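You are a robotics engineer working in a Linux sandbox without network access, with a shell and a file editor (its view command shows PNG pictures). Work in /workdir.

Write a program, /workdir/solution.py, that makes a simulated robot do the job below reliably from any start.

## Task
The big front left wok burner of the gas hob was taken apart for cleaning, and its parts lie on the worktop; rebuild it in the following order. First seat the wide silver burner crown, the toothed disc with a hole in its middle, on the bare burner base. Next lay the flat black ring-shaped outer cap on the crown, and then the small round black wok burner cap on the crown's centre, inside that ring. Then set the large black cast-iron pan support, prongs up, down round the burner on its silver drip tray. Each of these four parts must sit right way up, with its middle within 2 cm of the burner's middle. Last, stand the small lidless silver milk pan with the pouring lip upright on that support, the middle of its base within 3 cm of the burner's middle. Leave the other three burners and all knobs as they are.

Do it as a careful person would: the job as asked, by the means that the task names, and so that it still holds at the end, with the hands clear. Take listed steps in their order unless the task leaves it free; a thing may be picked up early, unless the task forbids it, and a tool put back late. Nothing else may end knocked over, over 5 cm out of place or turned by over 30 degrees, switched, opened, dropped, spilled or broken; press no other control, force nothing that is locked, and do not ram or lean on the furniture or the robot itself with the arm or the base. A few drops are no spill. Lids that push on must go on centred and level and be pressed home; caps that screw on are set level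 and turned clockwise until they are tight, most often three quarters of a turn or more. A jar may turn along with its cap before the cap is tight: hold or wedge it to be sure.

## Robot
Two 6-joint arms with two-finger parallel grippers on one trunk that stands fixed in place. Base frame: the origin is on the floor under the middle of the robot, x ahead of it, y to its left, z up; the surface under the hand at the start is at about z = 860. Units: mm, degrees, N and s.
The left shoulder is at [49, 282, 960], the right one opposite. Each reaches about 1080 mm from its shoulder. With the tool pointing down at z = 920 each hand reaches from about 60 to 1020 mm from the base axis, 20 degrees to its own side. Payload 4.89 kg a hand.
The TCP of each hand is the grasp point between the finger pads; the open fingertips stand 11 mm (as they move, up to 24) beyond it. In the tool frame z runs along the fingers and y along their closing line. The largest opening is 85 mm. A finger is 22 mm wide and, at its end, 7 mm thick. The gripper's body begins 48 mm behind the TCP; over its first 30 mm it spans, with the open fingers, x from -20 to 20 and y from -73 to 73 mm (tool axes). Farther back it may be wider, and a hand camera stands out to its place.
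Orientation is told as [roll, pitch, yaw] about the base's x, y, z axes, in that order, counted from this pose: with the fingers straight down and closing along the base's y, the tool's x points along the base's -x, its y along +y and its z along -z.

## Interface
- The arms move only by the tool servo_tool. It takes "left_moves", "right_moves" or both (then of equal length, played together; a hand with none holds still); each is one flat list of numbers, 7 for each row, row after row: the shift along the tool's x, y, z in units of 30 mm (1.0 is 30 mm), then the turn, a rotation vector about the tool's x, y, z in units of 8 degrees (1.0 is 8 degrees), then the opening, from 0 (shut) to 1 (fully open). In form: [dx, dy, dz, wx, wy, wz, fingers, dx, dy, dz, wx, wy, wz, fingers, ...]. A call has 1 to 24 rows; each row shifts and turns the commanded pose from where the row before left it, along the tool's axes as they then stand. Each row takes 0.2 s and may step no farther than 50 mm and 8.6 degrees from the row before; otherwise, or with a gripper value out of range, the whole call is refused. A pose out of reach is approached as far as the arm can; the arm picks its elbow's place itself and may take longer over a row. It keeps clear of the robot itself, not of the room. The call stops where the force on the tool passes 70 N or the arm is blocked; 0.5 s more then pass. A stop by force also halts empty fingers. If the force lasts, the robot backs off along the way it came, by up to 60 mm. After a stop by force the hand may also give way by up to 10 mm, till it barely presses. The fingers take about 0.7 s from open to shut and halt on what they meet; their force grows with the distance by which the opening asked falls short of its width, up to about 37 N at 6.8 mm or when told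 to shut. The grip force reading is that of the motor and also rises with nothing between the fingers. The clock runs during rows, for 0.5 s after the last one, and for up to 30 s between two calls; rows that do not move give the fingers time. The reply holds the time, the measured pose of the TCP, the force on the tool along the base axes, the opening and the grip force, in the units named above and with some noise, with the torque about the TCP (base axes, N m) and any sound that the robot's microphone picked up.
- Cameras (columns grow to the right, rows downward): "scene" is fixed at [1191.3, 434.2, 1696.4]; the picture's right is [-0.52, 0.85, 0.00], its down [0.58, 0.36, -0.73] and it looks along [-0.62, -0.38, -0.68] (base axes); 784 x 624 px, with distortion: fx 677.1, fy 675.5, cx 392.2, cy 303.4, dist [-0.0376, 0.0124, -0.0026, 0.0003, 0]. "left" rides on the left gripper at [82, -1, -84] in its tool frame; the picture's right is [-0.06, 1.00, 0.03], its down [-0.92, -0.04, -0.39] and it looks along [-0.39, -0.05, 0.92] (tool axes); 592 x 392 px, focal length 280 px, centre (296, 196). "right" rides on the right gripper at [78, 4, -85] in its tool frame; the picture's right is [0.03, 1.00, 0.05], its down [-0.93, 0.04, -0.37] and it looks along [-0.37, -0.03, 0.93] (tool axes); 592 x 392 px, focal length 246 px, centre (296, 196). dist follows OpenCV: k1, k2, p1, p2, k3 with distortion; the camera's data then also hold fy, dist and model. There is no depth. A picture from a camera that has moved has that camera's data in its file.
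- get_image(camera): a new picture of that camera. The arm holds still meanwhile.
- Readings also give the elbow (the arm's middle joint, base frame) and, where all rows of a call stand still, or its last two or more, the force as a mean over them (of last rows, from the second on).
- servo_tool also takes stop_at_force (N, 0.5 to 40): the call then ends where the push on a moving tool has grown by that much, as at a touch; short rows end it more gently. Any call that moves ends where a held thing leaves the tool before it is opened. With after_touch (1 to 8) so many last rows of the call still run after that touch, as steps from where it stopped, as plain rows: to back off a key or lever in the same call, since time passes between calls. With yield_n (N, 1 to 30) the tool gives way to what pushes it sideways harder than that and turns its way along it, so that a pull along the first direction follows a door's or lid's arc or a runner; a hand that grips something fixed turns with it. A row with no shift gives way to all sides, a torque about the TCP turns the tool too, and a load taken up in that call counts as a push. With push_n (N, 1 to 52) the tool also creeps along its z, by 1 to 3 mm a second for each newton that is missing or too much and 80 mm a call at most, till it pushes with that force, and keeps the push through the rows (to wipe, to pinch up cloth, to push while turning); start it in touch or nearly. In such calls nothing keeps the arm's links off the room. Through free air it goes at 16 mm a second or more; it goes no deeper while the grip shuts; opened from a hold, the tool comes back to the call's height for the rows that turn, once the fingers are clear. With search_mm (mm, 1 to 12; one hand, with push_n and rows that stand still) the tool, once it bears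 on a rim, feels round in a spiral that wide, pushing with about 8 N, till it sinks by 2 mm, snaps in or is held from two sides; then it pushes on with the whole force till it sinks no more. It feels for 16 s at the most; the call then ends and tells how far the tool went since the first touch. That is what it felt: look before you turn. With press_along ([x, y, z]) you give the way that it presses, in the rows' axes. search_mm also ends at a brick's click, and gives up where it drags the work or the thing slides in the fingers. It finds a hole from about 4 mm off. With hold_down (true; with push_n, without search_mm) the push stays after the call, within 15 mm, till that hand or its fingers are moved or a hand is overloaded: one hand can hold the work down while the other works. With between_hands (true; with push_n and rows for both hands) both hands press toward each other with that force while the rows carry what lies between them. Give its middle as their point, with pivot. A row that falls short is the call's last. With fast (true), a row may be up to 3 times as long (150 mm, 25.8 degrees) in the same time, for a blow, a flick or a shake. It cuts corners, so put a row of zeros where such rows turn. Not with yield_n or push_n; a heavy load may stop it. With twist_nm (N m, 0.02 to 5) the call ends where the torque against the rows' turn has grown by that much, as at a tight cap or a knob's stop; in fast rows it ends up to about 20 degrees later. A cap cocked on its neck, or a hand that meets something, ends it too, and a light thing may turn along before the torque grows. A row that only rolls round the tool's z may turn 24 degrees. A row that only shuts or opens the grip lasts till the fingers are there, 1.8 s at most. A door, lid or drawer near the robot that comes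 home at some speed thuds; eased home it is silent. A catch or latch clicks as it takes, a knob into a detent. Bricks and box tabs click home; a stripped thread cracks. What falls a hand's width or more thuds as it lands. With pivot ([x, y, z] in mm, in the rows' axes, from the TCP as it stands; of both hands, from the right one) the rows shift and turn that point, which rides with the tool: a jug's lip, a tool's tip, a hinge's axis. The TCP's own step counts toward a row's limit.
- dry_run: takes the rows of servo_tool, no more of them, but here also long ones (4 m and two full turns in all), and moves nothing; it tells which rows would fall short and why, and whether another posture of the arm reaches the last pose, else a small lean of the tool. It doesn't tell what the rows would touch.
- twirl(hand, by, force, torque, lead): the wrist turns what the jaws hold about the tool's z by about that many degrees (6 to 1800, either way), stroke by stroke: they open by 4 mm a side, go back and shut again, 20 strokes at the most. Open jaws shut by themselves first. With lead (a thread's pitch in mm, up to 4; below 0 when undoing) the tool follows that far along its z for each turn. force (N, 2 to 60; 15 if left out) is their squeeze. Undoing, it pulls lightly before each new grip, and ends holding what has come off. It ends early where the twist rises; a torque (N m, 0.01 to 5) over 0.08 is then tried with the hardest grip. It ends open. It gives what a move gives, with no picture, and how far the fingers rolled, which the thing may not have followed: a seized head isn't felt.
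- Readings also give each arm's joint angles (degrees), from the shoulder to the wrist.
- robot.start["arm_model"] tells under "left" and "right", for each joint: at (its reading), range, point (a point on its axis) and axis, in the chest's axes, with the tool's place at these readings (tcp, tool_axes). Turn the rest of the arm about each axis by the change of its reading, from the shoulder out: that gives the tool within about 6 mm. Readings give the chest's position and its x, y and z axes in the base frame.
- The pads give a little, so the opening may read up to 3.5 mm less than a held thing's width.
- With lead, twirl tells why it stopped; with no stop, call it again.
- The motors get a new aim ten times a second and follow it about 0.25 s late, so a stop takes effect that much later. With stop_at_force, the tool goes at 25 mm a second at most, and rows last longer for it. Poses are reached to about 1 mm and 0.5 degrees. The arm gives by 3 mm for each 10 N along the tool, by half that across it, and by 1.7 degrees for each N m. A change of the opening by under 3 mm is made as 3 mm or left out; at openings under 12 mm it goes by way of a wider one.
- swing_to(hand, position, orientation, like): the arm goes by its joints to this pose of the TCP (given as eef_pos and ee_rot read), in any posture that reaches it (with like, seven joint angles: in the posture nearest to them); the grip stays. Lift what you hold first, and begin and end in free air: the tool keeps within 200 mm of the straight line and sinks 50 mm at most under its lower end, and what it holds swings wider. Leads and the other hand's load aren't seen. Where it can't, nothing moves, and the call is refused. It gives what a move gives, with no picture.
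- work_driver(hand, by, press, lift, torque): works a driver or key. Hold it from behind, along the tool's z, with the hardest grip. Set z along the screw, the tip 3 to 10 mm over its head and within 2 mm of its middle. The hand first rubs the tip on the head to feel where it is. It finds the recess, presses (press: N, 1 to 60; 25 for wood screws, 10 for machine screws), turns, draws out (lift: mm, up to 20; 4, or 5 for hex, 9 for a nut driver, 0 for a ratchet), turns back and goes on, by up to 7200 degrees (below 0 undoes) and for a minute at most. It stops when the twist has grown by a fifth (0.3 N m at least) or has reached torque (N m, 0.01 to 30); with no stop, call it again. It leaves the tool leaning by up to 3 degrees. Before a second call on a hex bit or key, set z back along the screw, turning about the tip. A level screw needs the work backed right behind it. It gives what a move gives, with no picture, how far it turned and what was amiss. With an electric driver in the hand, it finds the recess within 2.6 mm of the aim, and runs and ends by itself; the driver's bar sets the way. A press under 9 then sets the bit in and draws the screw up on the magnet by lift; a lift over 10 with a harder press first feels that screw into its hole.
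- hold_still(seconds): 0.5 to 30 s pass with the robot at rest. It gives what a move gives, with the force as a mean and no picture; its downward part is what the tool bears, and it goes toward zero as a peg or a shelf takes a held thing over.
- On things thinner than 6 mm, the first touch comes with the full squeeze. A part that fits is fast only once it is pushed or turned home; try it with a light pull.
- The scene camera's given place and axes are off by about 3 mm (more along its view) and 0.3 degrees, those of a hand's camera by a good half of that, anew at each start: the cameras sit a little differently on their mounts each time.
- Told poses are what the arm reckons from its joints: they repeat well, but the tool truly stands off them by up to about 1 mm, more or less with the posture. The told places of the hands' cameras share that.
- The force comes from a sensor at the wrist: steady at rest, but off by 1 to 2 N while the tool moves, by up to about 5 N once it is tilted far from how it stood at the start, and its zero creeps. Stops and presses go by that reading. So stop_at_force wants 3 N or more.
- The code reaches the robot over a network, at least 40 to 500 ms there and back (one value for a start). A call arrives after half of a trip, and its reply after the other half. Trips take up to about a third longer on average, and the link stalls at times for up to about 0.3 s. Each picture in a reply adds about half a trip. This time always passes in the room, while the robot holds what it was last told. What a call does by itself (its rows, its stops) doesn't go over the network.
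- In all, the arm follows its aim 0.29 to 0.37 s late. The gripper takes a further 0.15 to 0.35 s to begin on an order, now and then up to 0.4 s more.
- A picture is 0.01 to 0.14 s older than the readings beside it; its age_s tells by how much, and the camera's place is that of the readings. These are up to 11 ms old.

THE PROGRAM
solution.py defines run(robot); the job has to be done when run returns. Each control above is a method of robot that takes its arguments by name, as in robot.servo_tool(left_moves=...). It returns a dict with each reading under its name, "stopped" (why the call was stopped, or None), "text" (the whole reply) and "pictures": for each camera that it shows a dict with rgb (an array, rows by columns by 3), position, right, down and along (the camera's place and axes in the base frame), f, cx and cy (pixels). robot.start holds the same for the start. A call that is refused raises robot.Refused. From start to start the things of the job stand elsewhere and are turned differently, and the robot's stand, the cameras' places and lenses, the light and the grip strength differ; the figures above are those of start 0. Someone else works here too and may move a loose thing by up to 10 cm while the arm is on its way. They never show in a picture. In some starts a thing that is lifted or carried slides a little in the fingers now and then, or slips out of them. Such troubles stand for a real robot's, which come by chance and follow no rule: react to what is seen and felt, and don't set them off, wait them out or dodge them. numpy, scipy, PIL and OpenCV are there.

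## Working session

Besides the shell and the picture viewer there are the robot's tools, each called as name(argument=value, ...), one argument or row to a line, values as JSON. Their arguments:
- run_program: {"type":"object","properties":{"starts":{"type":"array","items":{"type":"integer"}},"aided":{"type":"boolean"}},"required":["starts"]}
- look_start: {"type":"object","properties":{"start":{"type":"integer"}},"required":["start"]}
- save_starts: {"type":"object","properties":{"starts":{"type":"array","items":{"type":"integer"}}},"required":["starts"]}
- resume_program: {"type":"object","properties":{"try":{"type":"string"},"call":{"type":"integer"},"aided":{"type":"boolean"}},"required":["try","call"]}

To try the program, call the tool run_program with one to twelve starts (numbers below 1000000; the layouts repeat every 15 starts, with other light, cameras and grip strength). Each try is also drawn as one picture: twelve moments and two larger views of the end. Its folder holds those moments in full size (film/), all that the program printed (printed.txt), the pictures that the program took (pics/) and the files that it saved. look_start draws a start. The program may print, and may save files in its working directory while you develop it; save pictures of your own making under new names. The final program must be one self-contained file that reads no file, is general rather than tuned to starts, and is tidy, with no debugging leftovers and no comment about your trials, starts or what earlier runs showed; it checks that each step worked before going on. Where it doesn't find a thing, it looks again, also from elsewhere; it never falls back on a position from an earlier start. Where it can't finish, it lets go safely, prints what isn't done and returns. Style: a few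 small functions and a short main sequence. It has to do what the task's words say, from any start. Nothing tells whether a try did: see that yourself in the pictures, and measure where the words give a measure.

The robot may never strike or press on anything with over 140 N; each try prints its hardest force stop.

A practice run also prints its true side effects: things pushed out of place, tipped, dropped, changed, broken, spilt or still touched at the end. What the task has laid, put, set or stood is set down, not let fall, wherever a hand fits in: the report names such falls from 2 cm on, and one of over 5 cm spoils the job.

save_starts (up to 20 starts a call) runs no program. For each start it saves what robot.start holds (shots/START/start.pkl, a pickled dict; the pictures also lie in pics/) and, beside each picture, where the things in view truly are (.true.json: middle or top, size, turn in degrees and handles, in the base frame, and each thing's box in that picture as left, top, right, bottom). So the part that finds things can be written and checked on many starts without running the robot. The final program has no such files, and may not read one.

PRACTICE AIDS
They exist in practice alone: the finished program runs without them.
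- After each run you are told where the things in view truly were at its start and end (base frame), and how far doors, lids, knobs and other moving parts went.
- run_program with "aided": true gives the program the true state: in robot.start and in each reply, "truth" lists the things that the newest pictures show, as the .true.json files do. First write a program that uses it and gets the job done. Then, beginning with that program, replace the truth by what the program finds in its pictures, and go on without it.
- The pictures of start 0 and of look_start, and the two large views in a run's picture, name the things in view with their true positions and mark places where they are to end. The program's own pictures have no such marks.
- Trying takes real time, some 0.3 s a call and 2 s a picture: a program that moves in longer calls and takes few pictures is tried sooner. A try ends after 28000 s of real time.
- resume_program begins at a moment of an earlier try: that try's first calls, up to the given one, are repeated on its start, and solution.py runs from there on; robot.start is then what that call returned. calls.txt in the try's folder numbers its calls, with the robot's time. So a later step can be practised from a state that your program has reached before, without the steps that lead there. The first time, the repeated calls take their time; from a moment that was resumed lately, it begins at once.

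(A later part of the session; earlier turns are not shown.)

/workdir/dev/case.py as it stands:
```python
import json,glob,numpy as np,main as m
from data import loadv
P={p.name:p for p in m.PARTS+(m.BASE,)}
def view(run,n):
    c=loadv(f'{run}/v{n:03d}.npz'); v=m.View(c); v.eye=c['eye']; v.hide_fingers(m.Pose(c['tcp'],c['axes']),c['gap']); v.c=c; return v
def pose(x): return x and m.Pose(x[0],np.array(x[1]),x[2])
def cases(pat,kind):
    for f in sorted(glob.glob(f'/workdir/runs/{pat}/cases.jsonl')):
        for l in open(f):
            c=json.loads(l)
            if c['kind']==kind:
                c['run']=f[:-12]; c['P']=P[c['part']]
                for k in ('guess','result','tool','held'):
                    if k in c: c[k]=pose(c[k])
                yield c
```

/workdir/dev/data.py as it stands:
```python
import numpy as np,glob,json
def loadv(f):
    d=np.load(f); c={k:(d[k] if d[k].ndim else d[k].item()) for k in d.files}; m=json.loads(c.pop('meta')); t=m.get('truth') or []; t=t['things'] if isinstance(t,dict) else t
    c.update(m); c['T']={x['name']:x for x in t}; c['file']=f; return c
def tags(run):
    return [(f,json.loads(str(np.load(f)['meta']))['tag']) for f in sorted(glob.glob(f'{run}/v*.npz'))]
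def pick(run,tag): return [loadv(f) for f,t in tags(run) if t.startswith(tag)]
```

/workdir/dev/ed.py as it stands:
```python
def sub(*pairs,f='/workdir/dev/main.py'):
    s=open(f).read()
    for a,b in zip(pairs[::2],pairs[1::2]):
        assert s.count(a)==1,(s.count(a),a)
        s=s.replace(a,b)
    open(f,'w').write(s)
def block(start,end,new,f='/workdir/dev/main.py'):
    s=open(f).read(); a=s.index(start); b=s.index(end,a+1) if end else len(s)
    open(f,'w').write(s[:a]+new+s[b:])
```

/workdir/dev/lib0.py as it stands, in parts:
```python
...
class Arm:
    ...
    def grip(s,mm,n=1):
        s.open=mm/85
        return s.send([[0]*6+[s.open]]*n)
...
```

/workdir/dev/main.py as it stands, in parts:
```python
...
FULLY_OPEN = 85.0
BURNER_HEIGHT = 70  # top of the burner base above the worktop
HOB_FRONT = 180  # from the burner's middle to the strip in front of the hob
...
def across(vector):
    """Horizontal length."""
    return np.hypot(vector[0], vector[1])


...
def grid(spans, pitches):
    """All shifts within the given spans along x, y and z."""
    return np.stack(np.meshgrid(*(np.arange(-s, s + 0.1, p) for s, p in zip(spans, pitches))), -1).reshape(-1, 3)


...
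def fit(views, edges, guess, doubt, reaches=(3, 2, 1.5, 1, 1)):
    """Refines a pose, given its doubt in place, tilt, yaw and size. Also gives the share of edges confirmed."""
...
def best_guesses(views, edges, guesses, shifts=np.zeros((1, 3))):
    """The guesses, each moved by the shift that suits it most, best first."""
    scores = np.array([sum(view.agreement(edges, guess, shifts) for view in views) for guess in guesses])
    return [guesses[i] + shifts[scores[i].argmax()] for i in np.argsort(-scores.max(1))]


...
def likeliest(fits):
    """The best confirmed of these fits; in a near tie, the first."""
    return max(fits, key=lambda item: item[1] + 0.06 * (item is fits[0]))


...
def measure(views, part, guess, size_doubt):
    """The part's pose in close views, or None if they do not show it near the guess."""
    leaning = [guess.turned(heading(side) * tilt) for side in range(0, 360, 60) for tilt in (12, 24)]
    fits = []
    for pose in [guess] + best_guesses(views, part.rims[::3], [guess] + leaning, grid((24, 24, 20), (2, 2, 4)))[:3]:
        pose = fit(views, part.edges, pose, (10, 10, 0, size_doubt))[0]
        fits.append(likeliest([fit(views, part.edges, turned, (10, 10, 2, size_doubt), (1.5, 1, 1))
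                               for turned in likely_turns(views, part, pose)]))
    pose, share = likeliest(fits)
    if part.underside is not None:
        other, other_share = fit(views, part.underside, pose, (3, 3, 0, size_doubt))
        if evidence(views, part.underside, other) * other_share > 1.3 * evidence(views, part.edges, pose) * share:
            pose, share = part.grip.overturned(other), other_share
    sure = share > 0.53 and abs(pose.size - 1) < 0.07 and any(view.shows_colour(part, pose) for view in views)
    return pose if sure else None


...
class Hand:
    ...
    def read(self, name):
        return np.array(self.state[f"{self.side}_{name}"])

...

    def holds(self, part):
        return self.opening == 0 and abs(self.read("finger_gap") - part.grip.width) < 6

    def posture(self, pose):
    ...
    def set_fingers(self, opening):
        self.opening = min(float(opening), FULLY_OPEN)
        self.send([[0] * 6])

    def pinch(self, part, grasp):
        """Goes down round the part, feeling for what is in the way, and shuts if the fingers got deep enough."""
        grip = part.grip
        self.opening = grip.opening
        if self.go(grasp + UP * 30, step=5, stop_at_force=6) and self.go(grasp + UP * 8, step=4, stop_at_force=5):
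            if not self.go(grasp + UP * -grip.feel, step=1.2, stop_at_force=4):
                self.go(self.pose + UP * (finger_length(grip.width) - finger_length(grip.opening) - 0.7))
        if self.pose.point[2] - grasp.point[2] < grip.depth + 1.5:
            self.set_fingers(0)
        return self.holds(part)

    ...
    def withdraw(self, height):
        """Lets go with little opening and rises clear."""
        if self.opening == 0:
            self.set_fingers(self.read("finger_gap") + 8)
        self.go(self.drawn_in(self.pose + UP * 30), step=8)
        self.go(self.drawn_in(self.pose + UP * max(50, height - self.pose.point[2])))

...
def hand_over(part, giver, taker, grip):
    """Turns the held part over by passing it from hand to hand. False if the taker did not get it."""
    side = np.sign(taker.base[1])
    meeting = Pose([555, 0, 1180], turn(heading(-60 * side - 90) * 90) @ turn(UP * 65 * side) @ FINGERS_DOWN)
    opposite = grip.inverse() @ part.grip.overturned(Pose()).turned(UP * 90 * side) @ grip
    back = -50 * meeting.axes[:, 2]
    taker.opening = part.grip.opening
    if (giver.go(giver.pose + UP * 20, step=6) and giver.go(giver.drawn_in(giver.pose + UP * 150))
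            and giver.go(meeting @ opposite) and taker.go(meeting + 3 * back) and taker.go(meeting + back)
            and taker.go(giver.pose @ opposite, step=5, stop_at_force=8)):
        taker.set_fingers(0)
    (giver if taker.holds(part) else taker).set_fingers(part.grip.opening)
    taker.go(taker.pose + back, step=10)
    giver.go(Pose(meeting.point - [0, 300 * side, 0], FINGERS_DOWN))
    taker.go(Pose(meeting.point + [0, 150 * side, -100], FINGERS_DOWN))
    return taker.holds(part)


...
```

View /workdir/pics/x.png

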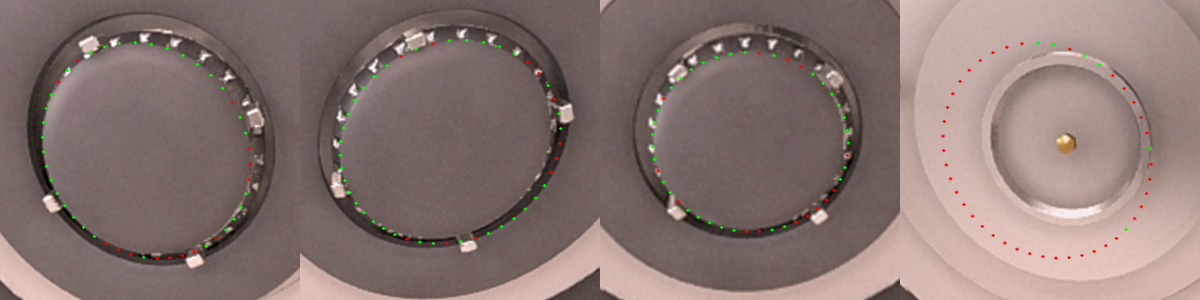

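```bash
cd /workdir/dev
python - <<'E'
from ed import *
sub('''    fits = []
    for pose in [guess] + best_guesses(views, part.rims[::3], [guess] + leaning, grid((24, 24, 20), (2, 2, 4)))[:3]:
        pose = fit(views, part.edges, pose, (10, 10, 0, size_doubt))[0]
        fits.append(likeliest([fit(views, part.edges, turned, (10, 10, 2, size_doubt), (1.5, 1, 1))
''','''    near = best_guesses(views, part.rims, [guess], grid((6, 6, 0), (1, 1, 1)))[0]
    fits = []
    for pose in [near] + best_guesses(views, part.rims[::3], [guess] + leaning, grid((24, 24, 20), (2, 2, 4)))[:3]:
        tilt_doubt = 0.5 if pose is near else 10
        pose = fit(views, part.edges, pose, (10, tilt_doubt, 0, size_doubt))[0]
        fits.append(likeliest([fit(views, part.edges, turned, (10, tilt_doubt, 2, size_doubt), (1.5, 1, 1))
''',
'''        return self.opening == 0 and abs(self.read("finger_gap") - part.grip.width) < 6
''','''        return self.squeezes() and abs(self.read("finger_gap") - part.grip.width) < 6
''',
'''    def holds(self''','''    def squeezes(self):
        return self.read("finger_gap") > self.opening + 4

    def holds(self''',
'''            self.set_fingers(0)
''','''            self.set_fingers(grip.width - SQUEEZE)
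''','''taker.set_fingers(0)''','''taker.set_fingers(part.grip.width - SQUEEZE)''',
'''        if self.opening == 0:
''','''        if self.squeezes():
''',
'''BURNER_HEIGHT = 70''','''SQUEEZE = 12  # how far under a part's width the fingers are told to shut
BURNER_HEIGHT = 70''')
E
cat > t11.py <<'E'
from case import *; import sys,collections
np.set_printoptions(precision=1,suppress=True,linewidth=200)
TN={m.CROWN:('wok burner crown',14.2),m.RING:('ring-shaped outer burner cap',2.1),m.CAP:('wok burner cap',4.5),m.SUPPORT:('large pan support',27.8)}
D=collections.defaultdict(list)
for c in cases(sys.argv[1],'measure'):
    P=c['P']
    if P.name not in sys.argv[2:] or not c['result'] or '/024' in c['run']: continue
    vs=[view(c['run'],k) for k in c['views']]; t=vs[1].c['T'].get(TN[P][0])
    if not t: continue
    r=m.measure(vs,P,c['guess'],c.get('size_doubt',0)); o=c['result']
    if not r or (r.tilt>90)!=(t['tilt']>90): print('lost',c['run'][-11:],c['views'],r and r.tilt); continue
    if t['tilt']>90: continue
    z=t['centre'][2]-TN[P][1]
    row=[t['tilt'],o.tilt,r.tilt,o.point[2]-z,r.point[2]-z,m.across(o.point-t['centre']),m.across(r.point-t['centre'])]
    D[P.name,bool(z>900),t['tilt']>0].append(row)
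for k in sorted(D):
    a=np.array(D[k]); print(k,len(a),a.mean(0),a.std(0),abs(a).max(0)) if not k[2] else print(k,'\n',a.T[:5])
E
python t11.py '0[12]*' 'centre cap' & python t11.py '0[12]*' crown; wait
```

```text
('centre cap', False, False) 60 [ 0.   0.7  0.5 -0.3 -0.2  0.9  0.9] [0.  0.6 0.4 0.5 0.4 0.4 0.4] [0.  3.3 2.5 1.5 1.3 2.  2. ]
('centre cap', True, False) 48 [0.  1.  0.4 0.4 0.4 0.7 0.6] [0.  1.  0.4 0.9 0.7 0.4 0.4] [0.  6.  2.7 4.6 1.9 1.5 1.5]
('centre cap', True, True) 
 [[ 5.   6.   5.   5.   3.   3.   6.   2.   2. ]
 [ 2.8  5.8  4.8  4.4  2.5  3.1  4.8  2.6  2.5]
 [ 1.1  5.5  0.4  4.4  2.1  3.1  4.7  2.6  1. ]
 [-0.9 -1.6 -0.9  0.5 -1.   0.7  0.9  0.1 -1.2]
 [-0.3 -0.9  0.9  0.5 -1.   0.7  1.   0.1 -1.2]]
('crown', False, False) 49 [ 0.   0.4  0.3 -0.3 -0.3  0.8  0.7] [0.  0.1 0.1 0.5 0.5 0.3 0.3] [0.  0.7 0.5 1.9 1.9 1.6 1.6]
('crown', False, True) 
 [[ 3.   3.   3. ]
 [ 3.1  3.3  2.8]
 [ 2.6  3.3  2.5]
 [-0.4 -0.3 -0. ]
 [-0.5 -0.2 -0.1]]
('crown', True, False) 42 [ 0.   0.7  0.5  0.  -0.1  0.7  0.7] [0.  0.5 0.4 0.6 0.5 0.5 0.4] [0.  2.  1.8 1.4 1.4 1.9 1.9]
('crown', True, True) 
 [[ 7.   6.   7. ]
 [ 6.9  7.1  6.8]
 [ 6.1  5.7  6.5]
 [-0.5 -1.   0.4]
 [-0.6 -0.9  0.4]]
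```

```bash
cd /workdir/dev && sed -i 's/tilt_doubt = 0.5 if/tilt_doubt = 1 if/' main.py; python t11.py '0[12]*' 'centre cap' 'pan support' & python t11.py '0[12]*' 'ring cap'; wait
```

```text
('ring cap', False, False) 89 [ 0.   0.4  0.4 -0.2 -0.1  0.7  0.7] [0.  0.2 0.2 0.6 0.5 0.5 0.5] [0.  1.3 1.1 2.3 1.8 2.2 2.2]
('ring cap', False, True) 
 [[ 3.   3.   3.   3.   4.   4.   4.   4.   4.   4.   4.   4.   4.   4.   4.   4.   4.   3.   3.   3.   3.   3. ]
 [ 2.3  2.1  2.1  1.9  3.5  3.6  3.6  3.5  4.1  3.9  3.8  3.   3.5  3.4  3.7  3.9  4.1  2.1  2.8  2.1  2.6  2.4]
 [ 2.4  2.1  2.1  1.9  3.1  3.5  3.6  3.5  3.9  3.9  3.9  3.1  3.5  3.3  3.7  3.9  4.1  2.   2.7  2.   2.6  2.3]
 [-0.3 -0.   0.   0.3  0.2  0.1 -0.   0.5  0.   0.2  0.1  0.4  1.   1.   0.5  0.3  0.2  0.9 -0.3  0.5 -0.5 -0.5]
 [-0.3 -0.1  0.   0.4  0.   0.1 -0.   0.5  0.   0.2  0.1  0.3  0.9  1.   0.5  0.3  0.2  0.9 -0.4  0.5 -0.4 -0.6]]
('ring cap', True, False) 54 [ 0.   0.3  0.3 -0.4 -0.3  0.7  0.7] [0.  0.2 0.2 0.5 0.5 0.3 0.3] [0.  1.  0.9 1.8 1.6 1.6 1.6]
('ring cap', True, True) 
 [[23.  23.   8.  23.  23.  23.  22.   8.   7.  23. ]
 [22.3 22.5  7.5 22.9 23.  23.1 21.8  7.3  7.2 22.7]
 [22.3 22.5  7.5 22.9 23.  23.1 21.8  7.3  7.2 22.7]
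 [-1.1 -0.1 -0.5 -0.5 -0.3 -0.4  0.4 -0.7 -0.9  0.3]
 [-1.1 -0.1 -0.5 -0.5 -0.3 -0.4  0.4 -0.7 -0.9  0.3]]
('centre cap', False, False) 60 [ 0.   0.7  0.5 -0.3 -0.1  0.9  1. ] [0.  0.6 0.4 0.5 1.3 0.4 0.7] [0.  3.3 2.  1.5 9.7 2.  5.4]
('centre cap', True, False) 48 [0.  1.  0.7 0.4 0.4 0.7 0.6] [0.  1.  0.5 0.9 0.7 0.4 0.4] [0.  6.  2.7 4.6 2.  1.5 1.5]
('centre cap', True, True) 
 [[ 5.   6.   5.   5.   3.   3.   6.   2.   2. ]
 [ 2.8  5.8  4.8  4.4  2.5  3.1  4.8  2.6  2.5]
 [ 4.1  5.5  4.8  4.4  2.2  3.1  4.7  2.6  1.9]
 [-0.9 -1.6 -0.9  0.5 -1.   0.7  0.9  0.1 -1.2]
 [-0.  -0.9 -0.9  0.5 -1.   0.7  1.   0.1 -1.3]]
('pan support', False, False) 45 [0.  0.3 0.3 0.1 0.1 0.7 0.7] [0.  0.1 0.1 0.5 0.5 0.4 0.4] [0.  0.6 0.6 1.2 1.2 2.1 2.1]
('pan support', False, True) 
 [[ 1.   2.   1. ]
 [ 1.2  2.   1.2]
 [ 1.3  1.9  1.2]
 [ 0.6 -1.1 -0.5]
 [ 0.6 -1.1 -0.5]]
('pan support', True, False) 30 [0.  0.3 0.2 0.3 0.3 0.8 0.8] [0.  0.1 0.1 0.5 0.5 0.4 0.4] [0.  0.5 0.5 1.4 1.4 1.7 1.6]
('pan support', True, True) 
 [[ 9.  12.  13.  13.  11.   2.  11.  11.  11. ]
 [ 9.7 12.1 12.3 13.2 10.8  2.  10.9 10.8 11. ]
 [ 9.7 12.1 12.3 13.3 10.8  1.9 10.9 10.8 11. ]
 [ 0.6  1.5  0.8  1.3  1.3  0.3  0.7  0.2  0.5]
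 [ 0.6  1.5  0.8  1.3  1.3  0.2  0.7  0.2  0.5]]
```

```bash
cd /workdir/dev && wc -l main.py && sed -n 1,260p main.py
```

```text
747 main.py
"""Rebuilds the wok burner (crown, ring cap, centre cap, pan support) and stands the milk pan on it.

Things are found and measured by fitting models of their edges to the hand cameras' pictures.
Each one is measured again in the hand, lowered by touch and checked by eye before the next is fetched.
Units: mm, degrees, N.
"""
import itertools
from dataclasses import dataclass, field

import cv2
import numpy as np
from scipy.spatial.transform import Rotation

UP = np.array([0.0, 0.0, 1.0])
FINGERS_DOWN = np.diag([-1.0, 1.0, -1.0])
FULLY_OPEN = 85.0
SQUEEZE = 12  # how far under a part's width the fingers are told to shut
BURNER_HEIGHT = 70  # top of the burner base above the worktop
HOB_FRONT = 180  # from the burner's middle to the strip in front of the hob


class Unfinished(Exception):
    """The job cannot go on."""


# ---------------------------------------------------------------- geometry

def heading(degrees):
    angle = np.radians(degrees)
    return np.stack([np.cos(angle), np.sin(angle), 0 * angle], -1)


def bearing(vector):
    return np.degrees(np.arctan2(vector[1], vector[0]))


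def across(vector):
    """Horizontal length."""
    return np.hypot(vector[0], vector[1])


def turn(vector):
    return Rotation.from_rotvec(vector, degrees=True).as_matrix()


def turn_vector(axes):
    return Rotation.from_matrix(axes).as_rotvec(degrees=True)


def grid(spans, pitches):
    """All shifts within the given spans along x, y and z."""
    return np.stack(np.meshgrid(*(np.arange(-s, s + 0.1, p) for s, p in zip(spans, pitches))), -1).reshape(-1, 3)


class Pose:
    """Place, axes and relative size of a thing. Calling it maps points from the thing's own frame."""

    def __init__(self, point=(0, 0, 0), axes=np.eye(3), size=1.0):
        self.point, self.axes, self.size = np.array(point, float), axes, size

    def __call__(self, points):
        return self.size * np.asarray(points) @ self.axes.T + self.point

    def __matmul__(self, other):
        return Pose(self.axes @ other.point + self.point, self.axes @ other.axes, other.size)

    def __add__(self, shift):
        return Pose(self.point + shift, self.axes, self.size)

    def inverse(self):
        return Pose(-self.point @ self.axes, self.axes.T)

    def turned(self, vector):
        return Pose(self.point, self.axes @ turn(vector), self.size)

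    def changed(self, by):
        """Shifted, turned and resized (in percent) by these seven numbers."""
        return Pose(self.point + by[:3], self.axes @ turn(by[3:6]), self.size + by[6] / 100)

    @property
    def tilt(self):
        return np.degrees(np.arctan2(across(self.axes[:, 2]), self.axes[2, 2]))


# ---------------------------------------------------------------- models
# An edge is a row of: point, direction, the side it shows to (zero: all) and 1 if it is lighter inside.

def circle(radius, height, shows=0, light=0, arc=(0, 360)):
    out = heading(np.arange(*arc, 4.0))
    return np.c_[out * radius + UP * height, np.cross(UP, out), out * shows, np.full(len(out), light)]


def line(start, end, count, shows=(0, 0, 0), light=0):
    way = np.subtract(end, start) / np.linalg.norm(np.subtract(end, start))
    return np.c_[np.linspace(start, end, count + 2)[1:-1], np.tile([*way, *shows, light], (count, 1))]


def bar(start, end, count, shows=(0, 0, 0)):
    """Both flanks of something that runs outward along x."""
    return np.vstack([line(np.multiply(start, [1, s, 1]), np.multiply(end, [1, s, 1]), count, shows) for s in (1, -1)])


def fourfold(edges):
    turned = [(edges[:, :9].reshape(-1, 3) @ turn(UP * angle)).reshape(-1, 9) for angle in (0, 90, 180, 270)]
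    return np.c_[np.vstack(turned), np.tile(edges[:, 9], 4)]


def finger_strip(y):
    """The light flank of an open finger, in the tool frame."""
    corners = [(10.5, y - 2.65, -26.4), (10.5, y + 2.65, -26.4), (10.5, y + 2.65, 8.2), (10.5, y - 2.65, 8.2)]
    return np.vstack([line(corners[i - 1], corners[i], 8, light=1) for i in range(4)])


def finger_length(gap):
    """How far the fingertips stand beyond the TCP."""
    return np.interp(gap, [12, 24, 35, 45, 60, 70, 85], [24.2, 23.8, 22.9, 21.7, 18.8, 16.2, 10.7])


@dataclass(frozen=True)
class Grip:
    radius: float  # the point between the pads: out from the part's middle
    height: float  # and above its foot
    depth: float  # how far the fingertips reach past that point
    width: float
    opening: float
    sides: tuple = tuple(range(0, 360, 15))
    twists: tuple = (90, -90)
    leans: tuple = tuple(range(-30, 31, 5))
    corner: float = 0  # leaning pads hold a thin part toward their lower corner, by this much a degree
    feel: float = 0  # how much farther the fingers go down to feel for the surface under it

    def tool(self, twist, lean, size):
        """The tool's pose in the part's frame."""
        axes = turn(UP * twist) @ turn([0, -lean, 0]) @ FINGERS_DOWN
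        pad = [lean * self.corner, 0, finger_length(self.width) - self.depth]
        return Pose(size * np.array([self.radius, 0, self.height]) - axes @ pad, axes)

    def overturned(self, pose):
        """The part's pose, turned upside down about the level of the grip."""
        return pose @ Pose(2 * self.height * UP, turn([180, 0, 0]), pose.size)


@dataclass(frozen=True, eq=False)
class Part:
    name: str
    radius: float
    height: float
    rims: np.ndarray  # its round edges
    face: np.ndarray  # where its colour shows
    lightness: tuple  # the range of that colour, relative to the dark worktop
    marks: np.ndarray = field(default_factory=lambda: np.zeros((0, 10)))  # the edges that tell its turn
    underside: np.ndarray = None  # the edges that it shows when it lies upside down
    grip: Grip = None
    seat: float = 0  # its foot above the burner base when in place
    rest: float = 0  # the fingers meet the crown this far before it is seated
    touch: float = 4  # the force at which it has arrived
    slack: float = 2.5  # how far above its seat that may be
    play: float = 3  # how far off its seat's middle it may be seen
    rise: float = 3  # and its rim off its height

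    @property
    def edges(self):
        return np.vstack([self.rims, self.marks])


FINGERS = np.vstack([finger_strip(47), finger_strip(-47)])
BASE = Part("burner base", 96, 4, lightness=(1.8, 9), face=circle(80, -8),
            rims=np.vstack([circle(95.5, -8, light=1), circle(69.3, -3, -1), circle(52.4, -0.2, -1)]))
CROWN = Part("crown", 56, 28, lightness=(1.8, 9), face=circle(42, 12),
             rims=np.vstack([circle(55.5, 18.5), circle(18.6, 24), circle(29.9, 24, -1)]),
             marks=fourfold(np.vstack([bar((30.5, 2.1, 27), (35.5, 2.1, 27), 3, shows=(-1, 0, 0)),
                                       line((35, -2, 27), (35, 2, 27), 3, shows=(-1, 0, 0))])),
             grip=Grip(36.5, 15, 8, 37.5, 58, twists=(-90,)),  # this twist keeps a finger off the igniter
             touch=5, rise=4.2)
RING = Part("ring cap", 60, 5, lightness=(0, 3), face=circle(48, 4),
            rims=np.vstack([circle(59.1, -0.4, 1), circle(59.1, 3.4, -1), circle(37, 3.9)]),
            underside=np.vstack([circle(60, 2.3, 1), circle(60, 4.2, -1), circle(36.4, 4.2)]),
            grip=Grip(47.3, 2, 1.3, 24.5, 42, corner=0.35, feel=5), seat=17, rest=7)
CAP = Part("centre cap", 30, 9, lightness=(0, 2.45), face=circle(24, 8), rims=circle(30, 6.5),
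           underside=np.vstack([circle(30, 6.5), circle(16.8, 11)]),
           grip=Grip(0, 6, 2.7, 59.7, 73, corner=0.15), seat=20, rest=1.2)
SUPPORT = Part("pan support", 106, 56, lightness=(0, 2.45), face=circle(83, 14),
               rims=np.vstack([circle(93, 9.3, 1), circle(92.8, 12, -1), circle(73, 14.6)]),
               marks=fourfold(bar((49, 3, 55.6), (106, 3, 55.6), 10)),
               grip=Grip(77.5, 50, 9, 57.5, 78, sides=(0, 90, 180, 270)),
               seat=-12, touch=9, slack=3, play=5, rise=3.5)
PAN = Part("milk pan", 90, 72, lightness=(1.4, 9), face=circle(45, 71),
           rims=circle(69.3, 71, light=1, arc=(-60, 240)),
           marks=np.vstack([line((-34, -60.5, 71), (-10, -74, 71), 5), line((10, -74, 71), (34, -60.5, 71), 5),
                            bar((74, 9.5, 54), (90, 9.5, 58), 8), bar((110, 12, 63), (165, 15.5, 77), 8),
                            bar((165, 15.6, 77), (205, 15.6, 87), 6)]),
           grip=Grip(103, 61, 21, 24.8, 55, sides=(0,), twists=(0,), leans=(-38,)),
           seat=43.5, touch=7, slack=7, play=12, rise=9)
PARTS = (CROWN, RING, CAP, SUPPORT, PAN)


# ---------------------------------------------------------------- seeing

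def sample(image, pixels, how=cv2.INTER_LINEAR):
    values = cv2.remap(image, np.float32(pixels).reshape(len(pixels), -1, 2), None, how)
    return values.reshape(pixels.shape[:-1] + image.shape[2:])


class View:
    """A picture from a hand camera, with the means to compare edge models with it."""

    def __init__(self, picture):
        self.eye = np.array(picture["position"], float)
        self.axes = np.array([picture[name] for name in ("right", "down", "along")])
        self.focal, self.middle = picture["f"], np.array([picture["cx"], picture["cy"]]) - 0.5
        self.grey = cv2.GaussianBlur(np.float32(picture["rgb"]).mean(2), (0, 0), 0.7)
        self.clear = np.ones_like(self.grey)
        rows, columns = np.indices(self.grey.shape)
        dx, dy = (cv2.Sobel(self.grey, cv2.CV_32F, i, 1 - i, scale=1 / 8) for i in (1, 0))
        dz = -(dx * (columns - self.middle[0]) + dy * (rows - self.middle[1])) / self.focal
        slope = np.dstack([dx, dy, dz]) @ (self.axes @ [1, 1j, 0])
        grain = slope ** 2 / (abs(slope) ** 2 + 9)  # edge direction in the level plane, as a doubled angle
        self.grain = cv2.GaussianBlur(np.float32(np.dstack([grain.real, grain.imag])), (0, 0), 0.7)

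    def project(self, points):
        seen = (points - self.eye) @ self.axes.T
        return self.middle + self.focal * seen[..., :2] / np.maximum(seen[..., 2:], 1)

    def hide_fingers(self, tool, gap):
        tip, pad = finger_length(gap), gap / 2
        sections = [(12, pad + 9, tip + 2), (13, pad + 11, tip - 36), (16, pad + 24, tip - 42), (22, 75, -62)]
        for side, first in itertools.product((1, -1), range(3)):
            corners = [(s * x, side * y, z) for x, outer, z in sections[first:first + 2]
                       for y in (pad - 1, outer) for s in (1, -1)]
            cv2.fillConvexPoly(self.clear, cv2.convexHull(np.int32(self.project(tool(corners)))), 0)
        self.grain *= self.clear[..., None]

    def facing(self, edges, pose):
        return edges[np.sum(edges[:, 6:9] @ pose.axes.T * (self.eye - pose(edges[:, :3])), 1) >= 0]

    def agreement(self, edges, pose, shifts=np.zeros((1, 3))):
        """For each shift of the pose, how well the picture's edges run along the model's (at most 1)."""
        edges = self.facing(edges, pose)
        grain = -(edges[:, 3:6] @ pose.axes.T @ [1, 1j, 0]) ** 2
        weights, points = np.c_[grain.real, grain.imag].ravel() / len(edges), pose(edges[:, :3])
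        return np.concatenate([sample(self.grain, self.project(points + some[:, None])).reshape(len(some), -1) @ weights
                               for some in np.array_split(shifts, len(shifts) // 1000 + 1)])

    def match(self, edges, pose, reach):
        """The model's edge points in view, their normals, the miss to the picture's edges and how clear those are."""
        edges = self.facing(edges, pose)
        pixels = self.project(pose(edges[:, :3]))
        along = self.project(pose(edges[:, :3] + edges[:, 3:6])) - pixels
        along /= np.linalg.norm(along, axis=1, keepdims=True) + 1e-9
        normals = along[:, ::-1] * [-1, 1]
        steps = np.arange(-2 * reach - 1, 2 * reach + 1.1, 0.25)
        spots = pixels[:, None] + steps[:, None] * normals[:, None]
        grey = np.mean([sample(self.grey, spots + k * along[:, None], cv2.INTER_CUBIC) for k in (-1.5, 0, 1.5)], 0)
        fall = (grey[:, :-4] - grey[:, 4:]) * (sample(self.clear, spots)[:, 2:-2] > 0.99)
        fall = np.where(edges[:, 9:], np.maximum(fall, 0), abs(fall))
        peaks = fall[:, 1:-1] * (fall[:, 1:-1] > fall[:, :-2]) * (fall[:, 1:-1] >= fall[:, 2:])
        best = np.argmax(peaks * np.exp(-0.5 * (steps[3:-3] / reach) ** 2), 1)
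        power = peaks[np.arange(len(best)), best] ** 2
        shown = sample(self.clear, pixels) > 0.99
        return edges[shown, :3], normals[shown], steps[3:-3][best][shown], (power / (power + 9))[shown]
```

```bash
cd /workdir/dev && sed -n 260,520p main.py
```

```text
        return edges[shown, :3], normals[shown], steps[3:-3][best][shown], (power / (power + 9))[shown]

    def shows_colour(self, part, pose):
        """Whether the picture is as light or as dark there as this part."""
        pixels = self.project(pose(part.face[:, :3]))
        grey = sample(self.grey, pixels)[sample(self.clear, pixels) > 0.99]
        if len(grey) < 10:
            return False
        lightness = np.median(grey) / np.percentile(self.grey[self.clear > 0], 35)
        return part.lightness[0] < lightness < part.lightness[1]


def fit(views, edges, guess, doubt, reaches=(3, 2, 1.5, 1, 1)):
    """Refines a pose, given its doubt in place, tilt, yaw and size. Also gives the share of edges confirmed."""
    stiffness = (np.repeat(doubt, [3, 2, 1, 1]) + 1e-6) ** -2
    change = np.zeros(7)
    for reach in reaches:
        pose, nudged = guess.changed(change), [guess.changed(change + 0.01 * d) for d in np.eye(7)]
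        terms, shares = [], []
        for view in views:
            points, normals, miss, clarity = view.match(edges, pose, reach)
            moves = np.array([view.project(other(points)) for other in nudged]) - view.project(pose(points))
            terms.append((np.sum(moves * normals, 2).T / 0.01, miss, clarity))
            shares.append(clarity @ (abs(miss) < 0.8) / max(len(miss), len(edges) / 4))
        slopes, miss, clarity = map(np.concatenate, zip(*terms))
        step = np.zeros(7)
        for width in (2 * reach, reach, reach / 2, reach / 2):
            weighted = slopes.T * clarity / (1 + ((miss - slopes @ step) / width) ** 2) ** 2
            step = np.linalg.solve(weighted @ slopes + np.diag(stiffness), weighted @ miss - stiffness * change)
        change += step
    return guess.changed(change), min(shares)


def best_guesses(views, edges, guesses, shifts=np.zeros((1, 3))):
    """The guesses, each moved by the shift that suits it most, best first."""
    scores = np.array([sum(view.agreement(edges, guess, shifts) for view in views) for guess in guesses])
    return [guesses[i] + shifts[scores[i].argmax()] for i in np.argsort(-scores.max(1))]


def sightings(views, part, heights):
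    """Places between these heights where at least two of the views show the part, likeliest first."""
    found = []
    for view in views:
        middle = view.eye + view.axes[2] * (np.mean(heights) - view.eye[2]) / view.axes[2, 2] - [50, 0, 0]
        shifts = grid((230, 400, np.ptp(heights) / 2), (4, 4, 28))
        scores, pixels = view.agreement(part.rims[::3], Pose(middle), shifts), view.project(middle + shifts)
        for _ in range(4):
            best = scores.argmax()
            scores[np.linalg.norm(pixels - pixels[best], axis=1) < 20] = -1
            pose = fit([view], part.rims, Pose(middle + shifts[best]), (20, 2, 0, 0))[0]
            marks = [other.agreement(part.rims, pose, grid((8, 8, 0), (2, 2, 1))).max() * other.shows_colour(part, pose)
                     for other in views]
            found.append((sorted(marks)[-2], pose))
    return [pose for mark, pose in sorted(found, key=lambda item: -item[0]) if mark > 0.3]


def likely_turns(views, part, pose):
    """The pose at the best yaw within each sixth of a turn, best first."""
    if not len(part.marks):
        return [pose]
    sectors = [[pose.turned(UP * yaw) for yaw in range(first, first + 60)] for first in range(0, 360, 60)]
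    return best_guesses(views, part.marks, [best_guesses(views, part.marks, poses)[0] for poses in sectors])


def likeliest(fits):
    """The best confirmed of these fits; in a near tie, the first."""
    return max(fits, key=lambda item: item[1] + 0.06 * (item is fits[0]))


def evidence(views, edges, pose):
    return len(edges) * sum(view.agreement(edges, pose)[0] for view in views)


def measure(views, part, guess, size_doubt):
    """The part's pose in close views, or None if they do not show it near the guess."""
    leaning = [guess.turned(heading(side) * tilt) for side in range(0, 360, 60) for tilt in (12, 24)]
    near = best_guesses(views, part.rims, [guess], grid((6, 6, 0), (1, 1, 1)))[0]
    fits = []
    for pose in [near] + best_guesses(views, part.rims[::3], [guess] + leaning, grid((24, 24, 20), (2, 2, 4)))[:3]:
        tilt_doubt = 1 if pose is near else 10
        pose = fit(views, part.edges, pose, (10, tilt_doubt, 0, size_doubt))[0]
        fits.append(likeliest([fit(views, part.edges, turned, (10, tilt_doubt, 2, size_doubt), (1.5, 1, 1))
                               for turned in likely_turns(views, part, pose)]))
    pose, share = likeliest(fits)
    if part.underside is not None:
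        other, other_share = fit(views, part.underside, pose, (3, 3, 0, size_doubt))
        if evidence(views, part.underside, other) * other_share > 1.3 * evidence(views, part.edges, pose) * share:
            pose, share = part.grip.overturned(other), other_share
    sure = share > 0.53 and abs(pose.size - 1) < 0.07 and any(view.shows_colour(part, pose) for view in views)
    return pose if sure else None


def measure_held(view, part, tool, held):
    """The part's pose in the tool frame, allowing for its having slid or swung between the pads; or None."""
    swung = [tool @ Pose(axes=turn(angles)) @ held for angles in grid((4, 18, 0), (2, 3, 1))]
    guesses = best_guesses([view], part.edges[::2], swung, grid((12, 0, 6), (0.75, 1, 1.5)) @ tool.axes.T)[:4]
    fits = [fit([view], part.edges, guess, (3, 1.5, 2, 0), (4, 3, 2, 1.5, 1, 1)) for guess in [tool @ held, *guesses]]
    pose, share = likeliest(fits)
    return tool.inverse() @ pose if share > 0.45 else None


# ---------------------------------------------------------------- moving

class Hand:
    def __init__(self, robot, side):
        self.robot, self.side, self.state = robot, side, robot.start
        self.base = np.add(robot.start["arm_model"][side]["point"][0], robot.start["chest position"])
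        self.home = Pose([380, 560 * np.sign(self.base[1]), 1230], FINGERS_DOWN)
        self.opening = FULLY_OPEN
        self.camera_errors = []

    def read(self, name):
        return np.array(self.state[f"{self.side}_{name}"])

    @property
    def pose(self):
        axes = Rotation.from_euler("xyz", self.read("ee_rot"), degrees=True).as_matrix()
        return Pose(self.read("eef_pos"), axes @ FINGERS_DOWN)

    def squeezes(self):
        return self.read("finger_gap") > self.opening + 4

    def holds(self, part):
        return self.squeezes() and abs(self.read("finger_gap") - part.grip.width) < 6

    def posture(self, pose):
        """The bearing of the arm's plane, its stretch and the wrist's roll at this pose."""
        wrist = pose.point - 242 * pose.axes[:, 2] - self.base
        plane = bearing(wrist) + np.sign(self.base[1]) * np.degrees(np.arcsin(min(1, 134 / across(wrist))))
        link = np.cross(pose.axes[:, 2], heading(plane + 90))
        link /= np.linalg.norm(link)
        forearm = wrist - 100 * link
        return plane, np.hypot(forearm @ heading(plane), forearm[2]), bearing(-link @ pose.axes)

    def strain(self, pose):
        """How awkward a pose is for this arm; infinite where it is out of reach."""
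        _, stretch, roll = self.posture(pose)
        if not (300 < stretch < 811 and abs(roll) < 160):
            return np.inf
        return 0.3 * max(0, stretch - 780) + 0.03 * abs(roll) + 0.2 * max(0, abs(roll) - 100)

    def drawn_in(self, pose):
        """The pose, brought toward the shoulder as far as the arm's length demands."""
        while self.posture(pose)[1] > 812:
            pose += -3 * heading(bearing(pose.point - self.base))
        return pose

    def send(self, rows, **stop):
        for first in range(0, len(rows), 24):
            moves = [float(value) for row in rows[first:first + 24] for value in (*row, self.opening / FULLY_OPEN)]
            try:
                self.state = self.robot.servo_tool(**{f"{self.side}_moves": moves}, **stop)
            except self.robot.Refused:
                return False
            if self.state["stopped"]:
                return False
        return True

    def go(self, goal, step=40.0, **stop):
        """Moves in a straight line, rolling the way that the wrist can. False if it was stopped."""
        start, yaws, leans = self.pose, [], []
        for pose in (start, goal):
            plane = self.posture(pose)[0]
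            leans.append(heading(bearing(pose.axes[:, 2]) - 90) * (180 - pose.tilt))
            yaws.append(plane + (bearing(turn(-leans[-1]) @ pose.axes[:, 1]) - plane + 90) % 360 - 180)
        way, angle = goal.point - start.point, abs(yaws[1] - yaws[0]) + np.linalg.norm(leans[1] - leans[0])
        count = int(max(np.linalg.norm(way) / step, angle / 8)) + 1
        axes = [turn(lean) @ turn(UP * yaw) @ FINGERS_DOWN
                for yaw, lean in zip(np.linspace(*yaws, count + 1), np.linspace(*leans, count + 1))]
        rows = [[*(way @ now / count / 30), *(turn_vector(now.T @ then) / 8)] for now, then in zip(axes, axes[1:])]
        return self.send(rows + [[0] * 6], **stop)

    def set_fingers(self, opening):
        self.opening = min(float(opening), FULLY_OPEN)
        self.send([[0] * 6])

    def pinch(self, part, grasp):
        """Goes down round the part, feeling for what is in the way, and shuts if the fingers got deep enough."""
        grip = part.grip
        self.opening = grip.opening
        if self.go(grasp + UP * 30, step=5, stop_at_force=6) and self.go(grasp + UP * 8, step=4, stop_at_force=5):
            if not self.go(grasp + UP * -grip.feel, step=1.2, stop_at_force=4):
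                self.go(self.pose + UP * (finger_length(grip.width) - finger_length(grip.opening) - 0.7))
        if self.pose.point[2] - grasp.point[2] < grip.depth + 1.5:
            self.set_fingers(grip.width - SQUEEZE)
        return self.holds(part)

    def lower(self, goal, force):
        """Goes above the goal, then down until it touches, or a little past the goal."""
        self.go(goal + UP * max(12, self.pose.point[2] - goal.point[2]), step=10)
        if self.go(goal + UP * 10, step=4, stop_at_force=force):
            self.go(goal + UP * -6, step=1.2, stop_at_force=force)

    def withdraw(self, height):
        """Lets go with little opening and rises clear."""
        if self.squeezes():
            self.set_fingers(self.read("finger_gap") + 8)
        self.go(self.drawn_in(self.pose + UP * 30), step=8)
        self.go(self.drawn_in(self.pose + UP * max(50, height - self.pose.point[2])))

    def park(self):
        if across(self.pose.point - self.home.point) > 20:
            self.go(self.home)

    def look(self):
        """Takes a picture. The open fingers in it tell how far the camera sits off its given place."""
        view = View(self.robot.get_image(camera=self.side)["pictures"][self.side])
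        tool, gap = self.pose, self.read("finger_gap")
        if gap > FULLY_OPEN - 1.5:
            seen = fit([view], FINGERS, tool, (4, 0, 0, 0), (12, 8, 5, 3, 2, 1.5))[0]
            self.camera_errors.append((tool.point - seen.point) @ tool.axes)
        view.eye += tool.axes @ np.median(self.camera_errors or [np.zeros(3)], axis=0)
        view.hide_fingers(tool, gap)
        return view

    def look_at(self, point, distance, aside=0):
        """Takes a picture of a point from as straight above it as the arm reaches."""
        for lean in range(0, 50, 2):
            axes = turn(heading(bearing(point - self.base) - 90) * lean) @ FINGERS_DOWN
            pose = Pose(point - axes @ [80 - distance / 4, aside, distance - 84], axes)
            if self.posture(pose)[1] < 800:
                break
        self.opening = FULLY_OPEN
        self.go(self.drawn_in(pose))
        return self.look()


def crowding(tool, grip, obstacles):
    """How near the fingers, knuckles and camera come to obstacles, each given as its top's middle and its radius."""
    tip = finger_length(grip.width)
    balls = [((80, 0, -84), 50)]
    for side in (1, -1):
        balls += [((0, side * (grip.width / 2 + 4), tip), 24), ((0, side * (grip.opening / 2 + 15), tip - 60), 30)]
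    depth = 0
    for (middle, size), (top, radius) in itertools.product(balls, obstacles):
        apart = tool(middle) - top
        depth += max(0, size - np.hypot(max(0, across(apart) - radius), max(0, apart[2])))
    return depth


def hand_over(part, giver, taker, grip):
    """Turns the held part over by passing it from hand to hand. False if the taker did not get it."""
    side = np.sign(taker.base[1])
    meeting = Pose([555, 0, 1180], turn(heading(-60 * side - 90) * 90) @ turn(UP * 65 * side) @ FINGERS_DOWN)
    opposite = grip.inverse() @ part.grip.overturned(Pose()).turned(UP * 90 * side) @ grip
    back = -50 * meeting.axes[:, 2]
    taker.opening = part.grip.opening
    if (giver.go(giver.pose + UP * 20, step=6) and giver.go(giver.drawn_in(giver.pose + UP * 150))
            and giver.go(meeting @ opposite) and taker.go(meeting + 3 * back) and taker.go(meeting + back)
            and taker.go(giver.pose @ opposite, step=5, stop_at_force=8)):
        taker.set_fingers(part.grip.width - SQUEEZE)
    (giver if taker.holds(part) else taker).set_fingers(part.grip.opening)
    taker.go(taker.pose + back, step=10)
    giver.go(Pose(meeting.point - [0, 300 * side, 0], FINGERS_DOWN))
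    taker.go(Pose(meeting.point + [0, 150 * side, -100], FINGERS_DOWN))
    return taker.holds(part)


@dataclass
class Plan:
    hand: Hand
```

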